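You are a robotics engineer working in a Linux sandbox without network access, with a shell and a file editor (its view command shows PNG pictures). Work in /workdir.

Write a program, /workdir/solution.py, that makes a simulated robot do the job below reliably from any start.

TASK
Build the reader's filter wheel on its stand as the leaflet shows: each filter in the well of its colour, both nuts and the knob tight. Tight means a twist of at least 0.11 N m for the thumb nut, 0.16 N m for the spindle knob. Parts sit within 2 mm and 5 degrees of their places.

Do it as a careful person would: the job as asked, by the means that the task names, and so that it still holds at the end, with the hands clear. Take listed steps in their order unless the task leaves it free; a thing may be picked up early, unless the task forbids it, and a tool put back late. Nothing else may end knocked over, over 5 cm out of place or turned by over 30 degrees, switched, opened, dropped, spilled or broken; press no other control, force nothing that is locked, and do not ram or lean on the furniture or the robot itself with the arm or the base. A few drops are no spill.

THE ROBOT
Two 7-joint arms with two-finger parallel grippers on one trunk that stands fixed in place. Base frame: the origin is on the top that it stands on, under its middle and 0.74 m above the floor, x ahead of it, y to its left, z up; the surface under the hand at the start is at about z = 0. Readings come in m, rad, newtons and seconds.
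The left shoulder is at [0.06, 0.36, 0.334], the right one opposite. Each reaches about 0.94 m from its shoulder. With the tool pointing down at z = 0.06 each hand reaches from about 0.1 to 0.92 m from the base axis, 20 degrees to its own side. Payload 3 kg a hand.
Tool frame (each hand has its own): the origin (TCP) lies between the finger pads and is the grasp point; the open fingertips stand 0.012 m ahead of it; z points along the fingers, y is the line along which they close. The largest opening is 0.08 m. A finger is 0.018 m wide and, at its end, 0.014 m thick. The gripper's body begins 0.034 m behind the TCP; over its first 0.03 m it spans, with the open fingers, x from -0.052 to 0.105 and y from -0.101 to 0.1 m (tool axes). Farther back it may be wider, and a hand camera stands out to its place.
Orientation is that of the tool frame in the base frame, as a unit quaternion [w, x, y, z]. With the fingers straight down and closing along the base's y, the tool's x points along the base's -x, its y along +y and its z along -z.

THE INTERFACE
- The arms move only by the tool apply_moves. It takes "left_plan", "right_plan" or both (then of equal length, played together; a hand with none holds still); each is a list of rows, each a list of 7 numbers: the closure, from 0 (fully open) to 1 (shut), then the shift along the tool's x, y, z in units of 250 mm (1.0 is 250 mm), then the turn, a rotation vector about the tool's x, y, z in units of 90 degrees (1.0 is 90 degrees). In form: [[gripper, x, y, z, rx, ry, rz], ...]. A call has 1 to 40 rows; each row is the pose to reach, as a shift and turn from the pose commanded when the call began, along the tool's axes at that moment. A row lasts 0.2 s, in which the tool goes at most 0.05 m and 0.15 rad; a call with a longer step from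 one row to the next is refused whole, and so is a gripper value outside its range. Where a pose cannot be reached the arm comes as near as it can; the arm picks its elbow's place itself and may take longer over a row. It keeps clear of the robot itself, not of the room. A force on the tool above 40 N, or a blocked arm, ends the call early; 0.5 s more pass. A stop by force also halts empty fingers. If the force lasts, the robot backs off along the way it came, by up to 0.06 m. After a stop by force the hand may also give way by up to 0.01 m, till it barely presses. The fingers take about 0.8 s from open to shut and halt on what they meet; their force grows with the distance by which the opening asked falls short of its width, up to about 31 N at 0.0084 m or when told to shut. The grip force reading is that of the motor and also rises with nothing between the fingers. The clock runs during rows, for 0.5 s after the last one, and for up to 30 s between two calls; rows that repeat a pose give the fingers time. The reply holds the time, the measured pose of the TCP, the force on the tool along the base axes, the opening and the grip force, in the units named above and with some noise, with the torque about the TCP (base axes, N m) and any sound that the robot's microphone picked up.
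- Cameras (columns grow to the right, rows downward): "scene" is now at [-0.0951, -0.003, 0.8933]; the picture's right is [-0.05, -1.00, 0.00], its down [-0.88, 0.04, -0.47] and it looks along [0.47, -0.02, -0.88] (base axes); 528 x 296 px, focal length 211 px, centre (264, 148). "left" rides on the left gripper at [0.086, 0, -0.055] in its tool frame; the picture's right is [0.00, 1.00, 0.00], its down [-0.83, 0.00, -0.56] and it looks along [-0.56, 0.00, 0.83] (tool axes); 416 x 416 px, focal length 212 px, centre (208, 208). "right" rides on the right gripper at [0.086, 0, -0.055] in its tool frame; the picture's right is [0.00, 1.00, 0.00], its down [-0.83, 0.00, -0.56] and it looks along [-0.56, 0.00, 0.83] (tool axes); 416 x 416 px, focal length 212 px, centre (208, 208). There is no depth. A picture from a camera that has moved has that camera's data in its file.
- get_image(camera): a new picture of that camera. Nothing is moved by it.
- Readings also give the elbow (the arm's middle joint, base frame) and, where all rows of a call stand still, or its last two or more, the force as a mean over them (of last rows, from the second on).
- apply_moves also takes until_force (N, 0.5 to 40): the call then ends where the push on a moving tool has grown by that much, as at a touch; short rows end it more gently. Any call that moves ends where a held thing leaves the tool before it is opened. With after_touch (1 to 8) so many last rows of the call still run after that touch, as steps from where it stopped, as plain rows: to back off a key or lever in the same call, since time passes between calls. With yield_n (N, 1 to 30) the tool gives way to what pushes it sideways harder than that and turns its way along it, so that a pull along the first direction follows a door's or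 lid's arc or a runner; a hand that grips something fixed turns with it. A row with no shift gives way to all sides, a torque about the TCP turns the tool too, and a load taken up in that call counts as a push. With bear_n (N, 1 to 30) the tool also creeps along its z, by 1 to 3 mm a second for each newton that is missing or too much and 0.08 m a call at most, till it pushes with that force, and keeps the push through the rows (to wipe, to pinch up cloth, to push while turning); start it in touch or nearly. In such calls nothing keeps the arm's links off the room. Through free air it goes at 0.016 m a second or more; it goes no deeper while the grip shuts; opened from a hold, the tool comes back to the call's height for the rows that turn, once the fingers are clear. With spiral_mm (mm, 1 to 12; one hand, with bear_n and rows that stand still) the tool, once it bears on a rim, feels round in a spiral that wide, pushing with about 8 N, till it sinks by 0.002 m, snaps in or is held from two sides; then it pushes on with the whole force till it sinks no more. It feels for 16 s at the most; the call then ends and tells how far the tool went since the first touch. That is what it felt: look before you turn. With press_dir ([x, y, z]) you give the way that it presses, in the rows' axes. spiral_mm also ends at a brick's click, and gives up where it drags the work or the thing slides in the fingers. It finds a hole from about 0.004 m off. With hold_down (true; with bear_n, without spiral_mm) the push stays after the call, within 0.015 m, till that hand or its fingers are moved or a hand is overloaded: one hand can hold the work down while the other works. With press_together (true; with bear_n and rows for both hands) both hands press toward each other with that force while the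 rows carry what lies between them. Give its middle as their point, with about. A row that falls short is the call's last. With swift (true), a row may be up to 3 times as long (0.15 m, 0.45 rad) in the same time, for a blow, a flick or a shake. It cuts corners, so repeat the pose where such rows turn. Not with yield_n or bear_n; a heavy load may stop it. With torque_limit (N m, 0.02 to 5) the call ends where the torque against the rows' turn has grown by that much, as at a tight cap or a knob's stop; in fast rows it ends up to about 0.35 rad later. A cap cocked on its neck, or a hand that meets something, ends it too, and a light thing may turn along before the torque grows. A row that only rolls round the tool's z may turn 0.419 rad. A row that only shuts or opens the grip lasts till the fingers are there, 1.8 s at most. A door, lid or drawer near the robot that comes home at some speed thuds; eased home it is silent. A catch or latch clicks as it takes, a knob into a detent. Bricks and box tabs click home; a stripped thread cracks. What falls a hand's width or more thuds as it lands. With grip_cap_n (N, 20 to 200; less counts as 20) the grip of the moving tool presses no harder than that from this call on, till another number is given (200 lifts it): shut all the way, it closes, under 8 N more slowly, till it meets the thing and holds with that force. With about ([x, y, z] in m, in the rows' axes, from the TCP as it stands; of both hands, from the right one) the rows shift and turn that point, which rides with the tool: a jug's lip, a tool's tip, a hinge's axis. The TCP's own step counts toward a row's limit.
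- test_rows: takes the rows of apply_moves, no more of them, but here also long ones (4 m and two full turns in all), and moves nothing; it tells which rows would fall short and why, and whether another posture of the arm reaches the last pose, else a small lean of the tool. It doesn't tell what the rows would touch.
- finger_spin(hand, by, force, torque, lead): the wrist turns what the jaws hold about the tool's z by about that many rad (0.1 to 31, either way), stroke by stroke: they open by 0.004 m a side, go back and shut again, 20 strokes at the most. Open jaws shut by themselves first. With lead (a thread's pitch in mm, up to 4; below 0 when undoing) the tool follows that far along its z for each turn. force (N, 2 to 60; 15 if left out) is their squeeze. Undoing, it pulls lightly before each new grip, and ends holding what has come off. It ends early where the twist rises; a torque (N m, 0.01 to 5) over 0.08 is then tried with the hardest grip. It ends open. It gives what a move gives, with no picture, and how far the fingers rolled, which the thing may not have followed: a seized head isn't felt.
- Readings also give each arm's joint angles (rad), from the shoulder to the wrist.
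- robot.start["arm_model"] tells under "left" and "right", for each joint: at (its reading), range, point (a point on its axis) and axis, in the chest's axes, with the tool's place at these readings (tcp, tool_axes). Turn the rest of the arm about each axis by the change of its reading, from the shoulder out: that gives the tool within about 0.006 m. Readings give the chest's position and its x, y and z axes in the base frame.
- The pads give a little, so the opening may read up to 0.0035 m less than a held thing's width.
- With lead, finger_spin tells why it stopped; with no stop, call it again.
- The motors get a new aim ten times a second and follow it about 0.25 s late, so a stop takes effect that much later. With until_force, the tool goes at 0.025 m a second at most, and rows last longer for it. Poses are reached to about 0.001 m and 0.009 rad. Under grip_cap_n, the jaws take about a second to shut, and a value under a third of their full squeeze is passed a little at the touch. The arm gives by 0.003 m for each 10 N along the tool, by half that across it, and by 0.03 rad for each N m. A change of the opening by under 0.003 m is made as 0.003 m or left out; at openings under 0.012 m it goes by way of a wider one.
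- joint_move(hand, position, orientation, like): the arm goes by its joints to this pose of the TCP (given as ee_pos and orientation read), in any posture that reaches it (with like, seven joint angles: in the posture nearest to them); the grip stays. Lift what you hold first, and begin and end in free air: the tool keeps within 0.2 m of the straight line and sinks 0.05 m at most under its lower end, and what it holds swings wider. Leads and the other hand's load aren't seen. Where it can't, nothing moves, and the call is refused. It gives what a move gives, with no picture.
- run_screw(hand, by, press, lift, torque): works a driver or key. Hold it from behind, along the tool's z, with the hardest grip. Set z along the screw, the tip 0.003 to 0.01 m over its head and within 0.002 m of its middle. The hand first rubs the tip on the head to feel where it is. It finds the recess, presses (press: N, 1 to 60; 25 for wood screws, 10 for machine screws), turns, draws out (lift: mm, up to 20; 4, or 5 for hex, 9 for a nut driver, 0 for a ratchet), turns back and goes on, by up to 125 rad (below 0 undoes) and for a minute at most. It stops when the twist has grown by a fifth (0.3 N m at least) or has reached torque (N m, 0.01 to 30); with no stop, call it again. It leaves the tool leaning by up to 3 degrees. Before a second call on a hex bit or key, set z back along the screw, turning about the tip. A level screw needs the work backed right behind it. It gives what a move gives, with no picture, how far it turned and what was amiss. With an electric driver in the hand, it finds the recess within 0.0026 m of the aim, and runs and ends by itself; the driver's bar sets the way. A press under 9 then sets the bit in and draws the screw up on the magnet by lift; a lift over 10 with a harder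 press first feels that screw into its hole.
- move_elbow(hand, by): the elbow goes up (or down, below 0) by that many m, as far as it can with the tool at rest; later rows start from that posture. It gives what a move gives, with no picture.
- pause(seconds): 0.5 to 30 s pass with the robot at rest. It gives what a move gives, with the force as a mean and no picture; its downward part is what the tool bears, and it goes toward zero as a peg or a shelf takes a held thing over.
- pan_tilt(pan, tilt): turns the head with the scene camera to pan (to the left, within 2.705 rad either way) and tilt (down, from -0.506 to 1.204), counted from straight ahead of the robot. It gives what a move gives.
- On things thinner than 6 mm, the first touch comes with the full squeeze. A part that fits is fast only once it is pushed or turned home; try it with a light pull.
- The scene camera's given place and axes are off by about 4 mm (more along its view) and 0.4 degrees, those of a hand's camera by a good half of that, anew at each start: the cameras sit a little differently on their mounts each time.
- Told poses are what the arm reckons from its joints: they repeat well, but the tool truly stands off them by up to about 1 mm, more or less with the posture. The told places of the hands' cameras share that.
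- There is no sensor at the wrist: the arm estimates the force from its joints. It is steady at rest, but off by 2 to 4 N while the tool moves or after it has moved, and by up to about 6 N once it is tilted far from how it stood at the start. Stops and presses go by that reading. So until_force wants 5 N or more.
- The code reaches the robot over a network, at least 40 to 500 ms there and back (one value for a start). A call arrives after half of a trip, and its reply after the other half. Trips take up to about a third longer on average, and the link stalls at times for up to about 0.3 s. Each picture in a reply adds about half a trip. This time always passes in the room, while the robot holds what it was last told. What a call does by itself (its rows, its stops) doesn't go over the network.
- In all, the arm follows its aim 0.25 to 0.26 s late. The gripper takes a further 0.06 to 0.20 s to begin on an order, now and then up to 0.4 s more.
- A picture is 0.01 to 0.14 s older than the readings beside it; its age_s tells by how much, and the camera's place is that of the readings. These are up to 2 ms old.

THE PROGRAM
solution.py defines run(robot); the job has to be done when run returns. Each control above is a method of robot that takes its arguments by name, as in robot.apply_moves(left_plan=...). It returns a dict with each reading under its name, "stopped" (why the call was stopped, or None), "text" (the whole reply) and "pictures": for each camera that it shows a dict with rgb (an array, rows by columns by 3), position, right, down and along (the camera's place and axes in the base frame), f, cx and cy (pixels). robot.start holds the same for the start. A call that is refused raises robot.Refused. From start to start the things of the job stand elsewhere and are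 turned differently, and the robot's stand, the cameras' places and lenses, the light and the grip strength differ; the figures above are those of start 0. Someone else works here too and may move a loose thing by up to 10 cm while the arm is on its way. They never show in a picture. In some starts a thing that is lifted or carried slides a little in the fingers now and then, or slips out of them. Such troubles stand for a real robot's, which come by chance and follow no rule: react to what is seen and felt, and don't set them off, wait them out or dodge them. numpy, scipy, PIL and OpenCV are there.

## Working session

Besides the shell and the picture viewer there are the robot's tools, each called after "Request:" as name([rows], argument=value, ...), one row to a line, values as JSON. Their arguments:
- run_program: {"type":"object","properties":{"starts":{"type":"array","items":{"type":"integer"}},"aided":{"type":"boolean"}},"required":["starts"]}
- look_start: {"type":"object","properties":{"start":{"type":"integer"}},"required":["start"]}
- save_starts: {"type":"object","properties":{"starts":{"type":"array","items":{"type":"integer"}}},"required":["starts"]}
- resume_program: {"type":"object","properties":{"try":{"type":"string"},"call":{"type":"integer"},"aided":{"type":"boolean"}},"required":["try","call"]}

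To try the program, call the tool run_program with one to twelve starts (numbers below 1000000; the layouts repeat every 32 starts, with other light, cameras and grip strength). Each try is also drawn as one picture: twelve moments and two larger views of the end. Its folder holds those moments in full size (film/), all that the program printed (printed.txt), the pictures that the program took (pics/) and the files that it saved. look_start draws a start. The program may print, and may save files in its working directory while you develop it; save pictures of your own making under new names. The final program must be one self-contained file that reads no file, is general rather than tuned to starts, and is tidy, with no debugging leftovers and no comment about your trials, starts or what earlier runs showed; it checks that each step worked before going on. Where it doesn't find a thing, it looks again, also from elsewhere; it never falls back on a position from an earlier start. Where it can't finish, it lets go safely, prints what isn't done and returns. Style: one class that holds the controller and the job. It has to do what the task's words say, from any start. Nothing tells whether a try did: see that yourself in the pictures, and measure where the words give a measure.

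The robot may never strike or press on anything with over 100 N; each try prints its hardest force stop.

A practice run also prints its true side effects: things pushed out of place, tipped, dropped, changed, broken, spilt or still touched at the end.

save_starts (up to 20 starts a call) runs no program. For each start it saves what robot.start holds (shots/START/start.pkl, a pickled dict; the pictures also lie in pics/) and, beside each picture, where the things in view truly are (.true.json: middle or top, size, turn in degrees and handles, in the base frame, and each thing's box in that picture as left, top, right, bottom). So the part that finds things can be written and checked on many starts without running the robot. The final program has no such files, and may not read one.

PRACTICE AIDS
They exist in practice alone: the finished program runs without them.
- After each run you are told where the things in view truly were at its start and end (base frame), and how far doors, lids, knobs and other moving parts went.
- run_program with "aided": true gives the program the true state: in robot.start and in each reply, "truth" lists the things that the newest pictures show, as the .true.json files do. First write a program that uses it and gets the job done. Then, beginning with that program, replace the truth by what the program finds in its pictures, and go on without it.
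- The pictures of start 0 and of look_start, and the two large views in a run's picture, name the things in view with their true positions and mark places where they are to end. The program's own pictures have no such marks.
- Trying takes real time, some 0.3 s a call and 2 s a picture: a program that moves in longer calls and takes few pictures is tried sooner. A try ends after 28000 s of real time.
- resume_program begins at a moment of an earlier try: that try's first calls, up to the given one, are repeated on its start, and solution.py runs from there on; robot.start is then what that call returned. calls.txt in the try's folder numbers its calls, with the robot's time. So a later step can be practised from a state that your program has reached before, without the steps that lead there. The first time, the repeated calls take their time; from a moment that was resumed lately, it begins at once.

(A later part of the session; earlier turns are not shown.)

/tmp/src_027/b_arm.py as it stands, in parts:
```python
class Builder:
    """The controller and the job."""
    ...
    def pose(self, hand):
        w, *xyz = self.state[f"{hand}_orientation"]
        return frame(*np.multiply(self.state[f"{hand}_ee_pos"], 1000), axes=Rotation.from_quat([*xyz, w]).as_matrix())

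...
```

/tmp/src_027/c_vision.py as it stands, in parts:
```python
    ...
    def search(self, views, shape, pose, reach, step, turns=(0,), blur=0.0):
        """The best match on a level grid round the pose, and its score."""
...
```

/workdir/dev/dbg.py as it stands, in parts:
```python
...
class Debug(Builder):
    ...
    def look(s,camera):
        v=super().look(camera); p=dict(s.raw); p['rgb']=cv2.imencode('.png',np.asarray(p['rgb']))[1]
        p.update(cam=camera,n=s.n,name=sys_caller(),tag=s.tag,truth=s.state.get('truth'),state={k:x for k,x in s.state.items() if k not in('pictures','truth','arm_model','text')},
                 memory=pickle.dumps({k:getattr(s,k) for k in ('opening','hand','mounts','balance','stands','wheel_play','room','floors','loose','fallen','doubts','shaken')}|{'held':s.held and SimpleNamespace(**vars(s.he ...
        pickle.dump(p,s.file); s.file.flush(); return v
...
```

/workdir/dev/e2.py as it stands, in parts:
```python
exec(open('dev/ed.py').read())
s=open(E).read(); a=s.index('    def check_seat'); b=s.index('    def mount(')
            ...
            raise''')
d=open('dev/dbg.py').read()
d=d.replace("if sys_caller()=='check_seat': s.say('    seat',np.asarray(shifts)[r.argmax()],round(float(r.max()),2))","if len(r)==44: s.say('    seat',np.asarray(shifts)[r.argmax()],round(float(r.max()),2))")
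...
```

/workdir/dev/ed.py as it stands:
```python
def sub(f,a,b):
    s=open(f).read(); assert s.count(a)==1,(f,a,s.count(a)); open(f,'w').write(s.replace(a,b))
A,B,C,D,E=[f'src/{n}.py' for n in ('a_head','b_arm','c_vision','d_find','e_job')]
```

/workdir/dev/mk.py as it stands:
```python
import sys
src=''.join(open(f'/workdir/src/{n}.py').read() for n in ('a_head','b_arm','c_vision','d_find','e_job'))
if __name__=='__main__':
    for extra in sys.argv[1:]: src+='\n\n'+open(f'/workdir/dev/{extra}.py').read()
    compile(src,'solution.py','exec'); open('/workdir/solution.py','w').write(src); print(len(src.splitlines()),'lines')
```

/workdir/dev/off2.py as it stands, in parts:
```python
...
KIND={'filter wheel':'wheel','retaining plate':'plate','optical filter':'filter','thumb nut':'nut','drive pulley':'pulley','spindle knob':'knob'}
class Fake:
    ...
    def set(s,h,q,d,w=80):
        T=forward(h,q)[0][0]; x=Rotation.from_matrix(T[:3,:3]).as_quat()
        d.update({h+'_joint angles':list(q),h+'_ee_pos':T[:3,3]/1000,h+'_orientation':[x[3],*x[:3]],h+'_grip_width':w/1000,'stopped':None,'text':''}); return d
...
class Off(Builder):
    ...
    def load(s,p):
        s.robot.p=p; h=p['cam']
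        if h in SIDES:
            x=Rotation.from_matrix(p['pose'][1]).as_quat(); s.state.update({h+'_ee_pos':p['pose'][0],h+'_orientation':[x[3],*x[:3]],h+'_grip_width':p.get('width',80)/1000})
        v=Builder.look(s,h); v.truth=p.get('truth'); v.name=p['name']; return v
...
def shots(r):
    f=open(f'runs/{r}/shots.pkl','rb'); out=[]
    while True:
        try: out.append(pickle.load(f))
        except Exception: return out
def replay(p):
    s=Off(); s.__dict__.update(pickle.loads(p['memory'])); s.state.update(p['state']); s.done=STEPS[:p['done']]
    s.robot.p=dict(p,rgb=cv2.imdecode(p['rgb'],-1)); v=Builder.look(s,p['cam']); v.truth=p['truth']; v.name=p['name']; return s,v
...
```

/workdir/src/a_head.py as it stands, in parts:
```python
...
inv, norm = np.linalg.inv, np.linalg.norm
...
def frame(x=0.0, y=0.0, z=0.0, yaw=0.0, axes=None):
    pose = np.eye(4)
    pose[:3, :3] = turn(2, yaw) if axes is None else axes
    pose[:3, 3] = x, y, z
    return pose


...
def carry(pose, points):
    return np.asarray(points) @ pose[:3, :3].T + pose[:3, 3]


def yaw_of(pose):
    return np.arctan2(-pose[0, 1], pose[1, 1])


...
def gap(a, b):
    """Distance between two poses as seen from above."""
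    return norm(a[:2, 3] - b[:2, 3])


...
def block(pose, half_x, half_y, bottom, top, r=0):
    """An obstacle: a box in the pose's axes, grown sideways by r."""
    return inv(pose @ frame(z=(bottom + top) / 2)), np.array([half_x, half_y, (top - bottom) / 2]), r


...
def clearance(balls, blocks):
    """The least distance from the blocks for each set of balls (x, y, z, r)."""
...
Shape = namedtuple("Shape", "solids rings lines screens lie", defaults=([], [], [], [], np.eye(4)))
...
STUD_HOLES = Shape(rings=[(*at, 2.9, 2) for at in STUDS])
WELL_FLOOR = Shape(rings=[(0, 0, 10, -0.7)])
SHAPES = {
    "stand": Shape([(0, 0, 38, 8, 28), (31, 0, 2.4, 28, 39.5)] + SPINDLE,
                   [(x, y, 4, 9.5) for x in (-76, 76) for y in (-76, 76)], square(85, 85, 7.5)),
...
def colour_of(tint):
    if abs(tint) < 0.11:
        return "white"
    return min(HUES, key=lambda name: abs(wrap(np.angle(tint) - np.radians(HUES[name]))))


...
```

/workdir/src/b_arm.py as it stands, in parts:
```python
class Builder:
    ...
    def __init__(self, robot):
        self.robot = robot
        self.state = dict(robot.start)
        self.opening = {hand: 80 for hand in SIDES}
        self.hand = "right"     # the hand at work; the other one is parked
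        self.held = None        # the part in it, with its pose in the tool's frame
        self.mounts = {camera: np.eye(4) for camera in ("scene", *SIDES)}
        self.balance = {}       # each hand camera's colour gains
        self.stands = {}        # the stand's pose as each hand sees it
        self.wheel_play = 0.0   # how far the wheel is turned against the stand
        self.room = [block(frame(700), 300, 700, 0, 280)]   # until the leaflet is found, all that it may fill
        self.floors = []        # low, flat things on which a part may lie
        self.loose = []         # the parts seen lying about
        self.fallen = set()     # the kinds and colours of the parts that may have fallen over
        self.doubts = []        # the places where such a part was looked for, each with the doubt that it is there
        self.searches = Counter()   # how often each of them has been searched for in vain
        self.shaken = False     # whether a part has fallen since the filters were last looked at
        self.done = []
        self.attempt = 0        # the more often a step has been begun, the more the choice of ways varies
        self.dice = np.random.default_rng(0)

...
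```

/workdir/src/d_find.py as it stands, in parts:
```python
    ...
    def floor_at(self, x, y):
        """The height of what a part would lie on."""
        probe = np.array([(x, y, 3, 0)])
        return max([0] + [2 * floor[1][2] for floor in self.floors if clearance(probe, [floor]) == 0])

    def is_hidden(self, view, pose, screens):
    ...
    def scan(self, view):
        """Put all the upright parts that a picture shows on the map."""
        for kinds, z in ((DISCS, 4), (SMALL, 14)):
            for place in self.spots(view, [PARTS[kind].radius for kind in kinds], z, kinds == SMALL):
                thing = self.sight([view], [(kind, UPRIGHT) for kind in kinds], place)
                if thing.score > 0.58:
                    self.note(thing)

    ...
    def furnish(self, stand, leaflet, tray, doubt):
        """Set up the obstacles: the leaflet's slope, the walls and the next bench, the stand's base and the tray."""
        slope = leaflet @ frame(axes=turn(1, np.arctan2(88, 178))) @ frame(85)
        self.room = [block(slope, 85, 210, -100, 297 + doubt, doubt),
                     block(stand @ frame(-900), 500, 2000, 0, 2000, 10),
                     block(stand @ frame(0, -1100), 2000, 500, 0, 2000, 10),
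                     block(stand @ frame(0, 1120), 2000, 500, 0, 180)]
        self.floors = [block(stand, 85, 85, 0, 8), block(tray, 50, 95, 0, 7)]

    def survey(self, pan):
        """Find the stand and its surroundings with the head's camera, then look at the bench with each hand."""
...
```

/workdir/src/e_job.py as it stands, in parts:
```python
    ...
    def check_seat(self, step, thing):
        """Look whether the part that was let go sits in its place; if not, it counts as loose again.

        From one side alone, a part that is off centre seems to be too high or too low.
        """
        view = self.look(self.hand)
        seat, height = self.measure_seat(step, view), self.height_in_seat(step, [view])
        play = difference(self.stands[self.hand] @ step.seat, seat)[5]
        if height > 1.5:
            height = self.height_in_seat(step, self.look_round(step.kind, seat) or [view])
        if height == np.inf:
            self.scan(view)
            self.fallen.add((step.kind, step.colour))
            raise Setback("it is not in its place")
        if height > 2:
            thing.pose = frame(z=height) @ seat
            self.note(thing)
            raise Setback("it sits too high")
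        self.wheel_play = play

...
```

View /workdir/v/pp.png

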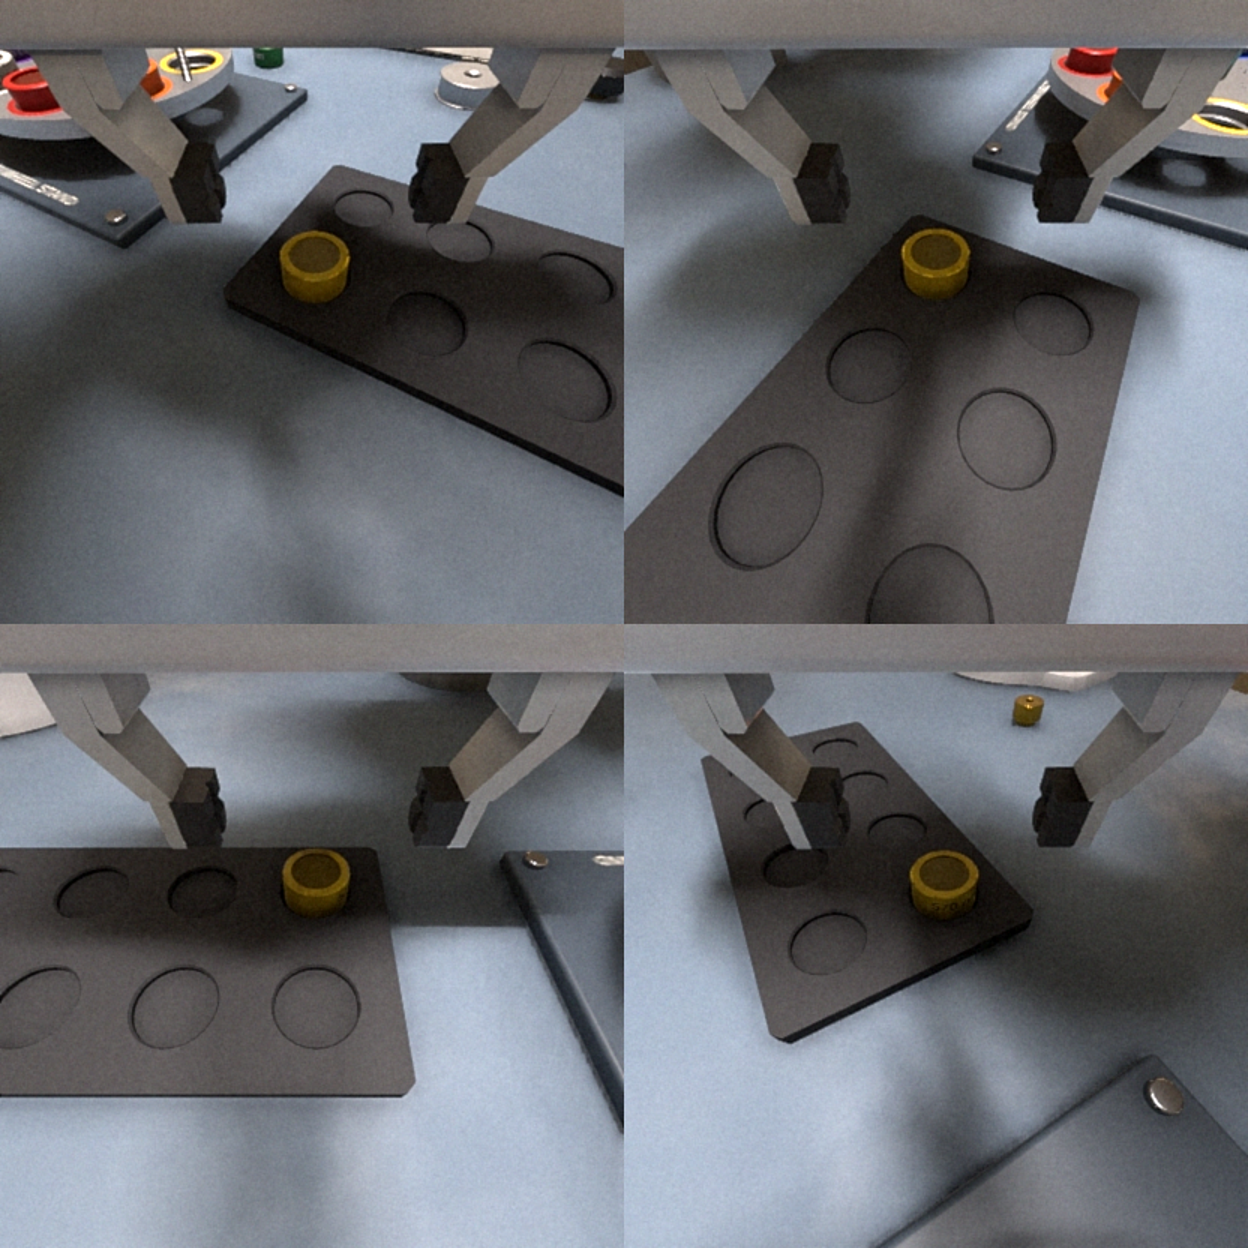

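```bash
cd /workdir && python3 - <<'E'
exec(open('dev/off2.py').read())
import os
res={}
for d in sorted(glob.glob('runs/*')):
    r=os.path.basename(d)
    if not os.path.exists(d+'/shots.pkl'): continue
    S=shots(r); tray=None; F=set()
    for p in S[:25]:
        for t in p['truth'] or []:
            if t['name']=='filter holder': tray=t
            if t['name'] in KIND and 0.009<t['centre'][2]<0.016 and t['name']!='spindle knob': F.add((t['name'],*np.round(np.array(t['centre'])*1000).tolist()))
    if tray is None: continue
    st=int(r.split('start')[1])
    T=frame(*np.array(tray['centre'][:2])*1000,0,np.radians(tray['yaw']))
    res.setdefault(st%32,[]).append((r,[(f[0],carry(inv(T),f[1:]).round(1).tolist()) for f in F]))
for k,v in sorted(res.items()): print(k,[x for x in v if x[1]] or len(v))
E
```

```text
0 6
1 2
2 3
3 [('021_start3', [('optical filter', [-16.0, -193.0, 13.0]), ('optical filter', [180.0, 175.0, 13.0])])]
4 2
5 2
6 3
7 3
8 3
9 4
10 [('022_start10', [('thumb nut', [220.0, 93.0, 10.0])])]
11 3
12 3
13 3
14 2
15 2
16 [('026_start16', [('optical filter', [-68.0, -24.0, 11.0])]), ('030_start48', [('optical filter', [-68.0, -24.0, 11.0])])]
17 1
18 1
19 1
22 1
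24 1
25 1
27 1
29 1
```

Request:
save_starts(starts=[16,17,18,19])

```text
shots/16: start.pkl, pics/000_scene.true.json, pics/000_right.true.json, pics/000_left.true.json
shots/17: start.pkl, pics/000_scene.true.json, pics/000_right.true.json, pics/000_left.true.json
shots/18: start.pkl, pics/000_scene.true.json, pics/000_right.true.json, pics/000_left.true.json
shots/19: start.pkl, pics/000_scene.true.json, pics/000_right.true.json, pics/000_left.true.json
```

```bash
cd /workdir && grep -n -A14 "== yellow filter" runs/026_start16/log.txt | cut -c1-230 | head -50; python3 - <<'E'
import json,glob
for s in (16,17,18,19):
    seen=set()
    for f in glob.glob(f'shots/{s}/pics/*.true.json'):
        for t in json.load(open(f)):
            if t['name'] in('optical filter','filter holder'): seen.add((t['name'],tuple(t['centre'])))
    print(s,sorted(seen))
E
```

```text
grep: runs/026_start16/log.txt: No such file or directory
Traceback (most recent call last):
  File "<stdin>", line 6, in <module>
TypeError: string indices must be integers, not 'str'
```

```bash
cd /workdir && ls runs/026_start16; grep -n -A14 "== yellow filter" runs/026_start16/printed.txt | cut -c1-230 | head -50; python3 - <<'E'
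import json,glob
for s in (16,17,18,19):
    seen=set()
    for f in glob.glob(f'shots/{s}/pics/*.true.json'):
        T=json.load(open(f)); T=T if isinstance(T,list) else T['things']
        for t in T:
            if t['name'] in('optical filter','filter holder'): seen.add((t['name'],tuple(t['centre'])))
    print(s,sorted(seen))
E
```

```text
calls.txt
film
film.png
pics
printed.txt
shots.pkl
solution.py
88:[169 217] == yellow filter
89-[172 223]   reach left [ 269.17 -121.02   26.5 ] yaw -2.09 lean 0.00 tip 0 True w 25 op 39 [ 1.16  0.26  0.    2.31 -0.01  0.56 -0.93]
90-[173 223]     sight filter 0 yellow 0.32/49 [ 269.59 -121.88] yaw -0.0 score 0.92 tcp [ 268.9 -121.3  130.2]
91-[175 225]     sight filter 0 yellow 0.32/48 [ 270.18 -121.19] yaw 0.0 score 0.87 tcp [ 269.5 -121.5   50.1]
92-[176 227]      apply_moves {'until_force': 15} [ 269.9 -121.8   26.9] F [-1.1, -0.2, -0.8] T 0.05 w 0.0387  |  
93-[177 227]     sight filter 0 yellow 0.31/48 [ 270.12 -121.  ] yaw 0.0 score 0.69 tcp [ 269.9 -121.8   26.9]
94-[183 234]     grasp [ 0.95  0.   19.89] w 23.2 [-1.12  0.44  0.02] [ 0.  0. -0.] 0.59 [-1.65  0.74  1.31] [-0.27  2.54  0.02] 0.65
95-[183 234]     assembly [-0.49 -0.23  1.13]
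96-[184 235]     insert [351.25  -2.61  50.91] now [ -0.39  -0.09 -12.19   7.98   3.74   1.75]
97-[185 237]      apply_moves {'until_force': 15} [351.4  -2.8  57.4] F [-0.3, 2.1, 3.1] T 0.03 w 0.0232  | stopped in row 6 (left hand): the force on the tool changed by as much as was asked; the commanded pose now lies on the ro
98-[186 246]      apply_moves {'bear_n': 8, 'spiral_mm': 3} [348.1  -2.2  54.7] F [-1.5, 2.5, 1.8] T 0.06 w 0.023  | stopped in row 3 (left hand): it sank and bears again, or is held from two sides; the commanded pose is now the m
99-[187 247]      apply_moves {'until_force': 15} [348.1  -2.3  54.5] F [-3.5, 4.5, 10.9] T 0.08 w 0.023  |  
100-[188 252]      apply_moves {'bear_n': 8} [347.8  -2.6  54.5] F [-3.4, 3.6, 8.5] T 0.05 w 0.023  |  
101-[189 254]      apply_moves {'until_force': 15} [347.9  -2.6  53.7] F [-5.2, 6.5, 18.2] T 0.01 w 0.0232  |  
102-[190 264]      apply_moves {'bear_n': 8, 'spiral_mm': 3} [349.8  -2.4  51.6] F [-1.3, -0.6, 0.0] T -0.02 w 0.0232  | stopped in row 3 (left hand): it sank and bears again, or is held from two sides; the commanded pose is now t
16 [('filter holder', (0.292, -0.191, 0.004)), ('optical filter', (0.404, -0.339, 0.007)), ('optical filter', (0.46, 0.022, 0.007)), ('optical filter', (0.472, -0.035, 0.007)), ('optical filter', (0.518, -0.344, 0.007)), ('optical filter', (0.558, -0.279, 0.007))]
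17 [('filter holder', (0.305, -0.28, 0.004)), ('optical filter', (0.205, -0.268, 0.007)), ('optical filter', (0.425, -0.269, 0.007)), ('optical filter', (0.458, -0.05, 0.007)), ('optical filter', (0.486, -0.183, 0.007)), ('optical filter', (0.488, -0.235, 0.007))]
18 [('filter holder', (0.305, -0.28, 0.004)), ('optical filter', (0.226, 0.051, 0.007)), ('optical filter', (0.442, -0.136, 0.007)), ('optical filter', (0.443, -0.245, 0.007)), ('optical filter', (0.464, -0.022, 0.007)), ('optical filter', (0.47, -0.413, 0.007)), ('optical filter', (0.505, -0.464, 0.007)), ('optical filter', (0.616, -0.287, 0.007))]
19 [('filter holder', (0.305, -0.18, 0.004)), ('optical filter', (0.158, 0.059, 0.007)), ('optical filter', (0.168, -0.278, 0.007)), ('optical filter', (0.203, 0.008, 0.007)), ('optical filter', (0.248, -0.33, 0.007)), ('optical filter', (0.36, 0.236, 0.007)), ('optical filter', (0.409, -0.071, 0.007)), ('optical filter', (0.46, -0.316, 0.007)), ('optical filter', (0.468, -0.091, 0.007))]
```

```bash
cd /workdir && python3 - <<'E'
exec(open('dev/off2.py').read())
S=shots('030_start48')
P=[p for p in S if 416<p['n']<=436 and p['name']=='look_round']
views=[replay(p)[1] for p in P]; s,_=replay(P[0])
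tray=inv(s.floors[1][0])@frame(z=-3.5); print(tray[:3,3],yaw_of(tray))
for x in (-24,24):
    for y in (-68,-22.7,22.7,68):
        best=max(((*s.search(views,Shape(rings=[(0,0,r,7)]),tray@frame(x,y),4,0.5),r) for r in (13,13.5,14,14.5,15,15.5,16)),key=lambda t:t[1])
        print(x,y,(inv(tray)@best[0])[:2,3],round(best[1],2),best[2])
E
```

```text
[ 292. -191.    0.] -0.0
-24 -68 [-25.5 -69.5] 0.2 13
-24 -22.7 [-24.  -23.7] 0.62 14
-24 22.7 [-23.5  20.7] 0.58 14
-24 68 [-24.   66.5] 0.35 13.5
24 -68 [ 28. -64.] 0.0 16
24 -22.7 [ 24.  -23.7] 0.53 14
24 22.7 [25.  20.7] 0.78 13.5
24 68 [24.5 66. ] 0.72 14
```

```bash
cd /workdir && python3 - <<'E'
exec(open('dev/ed.py').read())
sub(A,'''WELL_FLOOR = Shape(rings=[(0, 0, 10, -0.7)])
''','''WELL_FLOOR = Shape(rings=[(0, 0, 10, -0.7)])
TRAY_RECESSES = [(x, y, 4) for x in (-24, 24) for y in (-67.5, -22.5, 22.5, 67.5)]
''')
sub(A,'''        self.floors = []        # low, flat things on which a part may lie
''','''        self.floors = []        # low, flat things on which a part may lie
        self.recesses = []      # the places where it sinks into them
''')
sub(D,'''        probe = np.array([(x, y, 3, 0)])
        return max([0] + [2 * floor[1][2] for floor in self.floors if clearance(probe, [floor]) == 0])
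''','''        for recess in self.recesses:
            if norm(recess[:2] - (x, y)) < 9:
                return recess[2]
        probe = np.array([(x, y, 3, 0)])
        return max([0] + [2 * floor[1][2] for floor in self.floors if clearance(probe, [floor]) == 0])
''')
sub(D,'''        self.floors = [block(stand, 85, 85, 0, 8), block(tray, 50, 95, 0, 7)]
''','''        self.floors = [block(stand, 85, 85, 0, 8), block(tray, 50, 95, 0, 7)]
        self.recesses = carry(tray, TRAY_RECESSES)
''')
sub('dev/dbg.py',"'room','floors',","'room','floors','recesses',")
E
python3 - <<'E'
import os; os.chdir('/workdir')
exec(open('dev/off2.py').read())
S=shots('030_start48')
s,_=replay([p for p in S if p['n']>60][0])
tray=inv(s.floors[1][0])@frame(z=-3.5); s.recesses=carry(tray,TRAY_RECESSES)
s.loose=[]
for p in S:
    if p['n']<38 and p['cam']!='scene':
        s.robot.p=dict(p,rgb=cv2.imdecode(p['rgb'],-1)); s.state.update(p['state']); v=Builder.look(s,p['cam']); s.scan(v)
        print(p['n'],[(t.pose[:3,3].round(1),round(t.score,2)) for t in s.loose if gap(t.pose,frame(268,-123))<15])
print(len(s.loose),[(t.kind,colour_of(t.tint)) for t in s.loose])
E
```

```text
7 [(array([ 268.3, -119.7,    7. ]), np.float64(0.9))]
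9 [(array([ 268.3, -119.7,    7. ]), np.float64(0.9))]
11 [(array([ 268.3, -119.7,    7. ]), np.float64(0.9))]
13 [(array([ 269.4, -120.8,    7. ]), np.float64(0.95))]
15 [(array([ 269.4, -120.8,    7. ]), np.float64(0.95))]
17 [(array([ 269.4, -120.8,    7. ]), np.float64(0.95))]
19 [(array([ 269.4, -120.8,    7. ]), np.float64(0.95))]
21 [(array([ 269.4, -120.8,    7. ]), np.float64(0.95))]
23 [(array([ 269.4, -120.8,    7. ]), np.float64(0.95))]
26 [(array([ 269.4, -120.8,    7. ]), np.float64(0.95))]
28 [(array([ 269.4, -120.8,    7. ]), np.float64(0.95))]
30 [(array([ 269.4, -120.8,    7. ]), np.float64(0.95))]
32 [(array([ 269.4, -120.8,    7. ]), np.float64(0.95))]
34 [(array([ 269.4, -120.8,    7. ]), np.float64(0.95))]
36 [(array([ 269.4, -120.8,    7. ]), np.float64(0.95))]
14 [('filter', 'blue'), ('filter', 'violet'), ('filter', 'red'), ('knob', 'white'), ('nut', 'yellow'), ('nut', 'yellow'), ('pulley', 'white'), ('filter', 'teal'), ('wheel', 'white'), ('filter', 'white'), ('filter', 'yellow'), ('filter', 'green'), ('plate', 'white'), ('filter', 'orange')]Traceback (most recent call last):
  File "<stdin>", line 6, in <module>
  File "<string>", line 2, in sub
AssertionError: ('src/a_head.py', '        self.floors = []        # low, flat things on which a part may lie\n', 0)
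```

```bash
cd /workdir && python3 - <<'E'
exec(open('dev/ed.py').read())
sub(B,'''        self.floors = []        # low, flat things on which a part may lie
''','''        self.floors = []        # low, flat things on which a part may lie
        self.recesses = []      # the places where it sinks into them
''')
sub(D,'''        probe = np.array([(x, y, 3, 0)])
        return max([0] + [2 * floor[1][2] for floor in self.floors if clearance(probe, [floor]) == 0])
''','''        for recess in self.recesses:
            if norm(recess[:2] - (x, y)) < 9:
                return recess[2]
        probe = np.array([(x, y, 3, 0)])
        return max([0] + [2 * floor[1][2] for floor in self.floors if clearance(probe, [floor]) == 0])
''')
sub(D,'''        self.floors = [block(stand, 85, 85, 0, 8), block(tray, 50, 95, 0, 7)]
''','''        self.floors = [block(stand, 85, 85, 0, 8), block(tray, 50, 95, 0, 7)]
        self.recesses = carry(tray, TRAY_RECESSES)
''')
sub('dev/dbg.py',"'room','floors',","'room','floors','recesses',")
E
grep -n RECESS src/*.py
python3 - <<'E'
import os; os.chdir('/workdir')
exec(open('dev/off2.py').read())
S=shots('030_start48')
s,_=replay([p for p in S if p['n']>60][0])
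tray=inv(s.floors[1][0])@frame(z=-3.5); s.recesses=carry(tray,TRAY_RECESSES)
for p in S:
    if p['n']<38 and p['cam']!='scene':
        s.loose=[]
        s.robot.p=dict(p,rgb=cv2.imdecode(p['rgb'],-1)); s.state.update(p['state']); v=Builder.look(s,p['cam']); s.scan(v)
        print(p['n'],[(t.pose[:3,3].round(1),round(t.score,2)) for t in s.loose if gap(t.pose,frame(268,-123))<15])
E
```

```text
src/a_head.py:242:TRAY_RECESSES = [(x, y, 4) for x in (-24, 24) for y in (-67.5, -22.5, 22.5, 67.5)]
src/d_find.py:260:        self.recesses = carry(tray, TRAY_RECESSES)
7 [(array([ 268.1, -123.3,    4. ]), np.float64(0.9))]
9 []
11 []
13 [(array([ 268.3, -122.4,    4. ]), np.float64(0.95))]
15 [(array([ 271.3, -115.9,    7. ]), np.float64(0.61))]
17 [(array([ 267.9, -122.8,    4. ]), np.float64(0.95))]
19 [(array([ 269.8, -123.3,    4. ]), np.float64(0.88))]
21 []
23 [(array([ 269. , -122.4,    4. ]), np.float64(0.94))]
26 []
28 [(array([ 268.5, -124.9,    4. ]), np.float64(0.93))]
30 [(array([ 268.4, -127.1,    4. ]), np.float64(0.86))]
32 [(array([ 267.9, -125.2,    4. ]), np.float64(0.9))]
34 [(array([ 268. , -124.8,    4. ]), np.float64(0.93))]
36 []
```

```bash
cd /workdir && awk 'length>120' src/*.py; python3 dev/mk.py && python3 -m pyflakes solution.py 2>&1 | head; tail -5 solution.py; md5sum solution.py; cp solution.py /tmp/final_031.py; rm -rf /tmp/src_031; cp -r src /tmp/src_031
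```

```text
1413 lines
python3.13: No module named pyflakes
            print(f"The {self.hand} hand is not parked: {failure}.")


def run(robot):
    Builder(robot).build()
7cf633260c287c9de9a6cfd9d722f97d  solution.py
```

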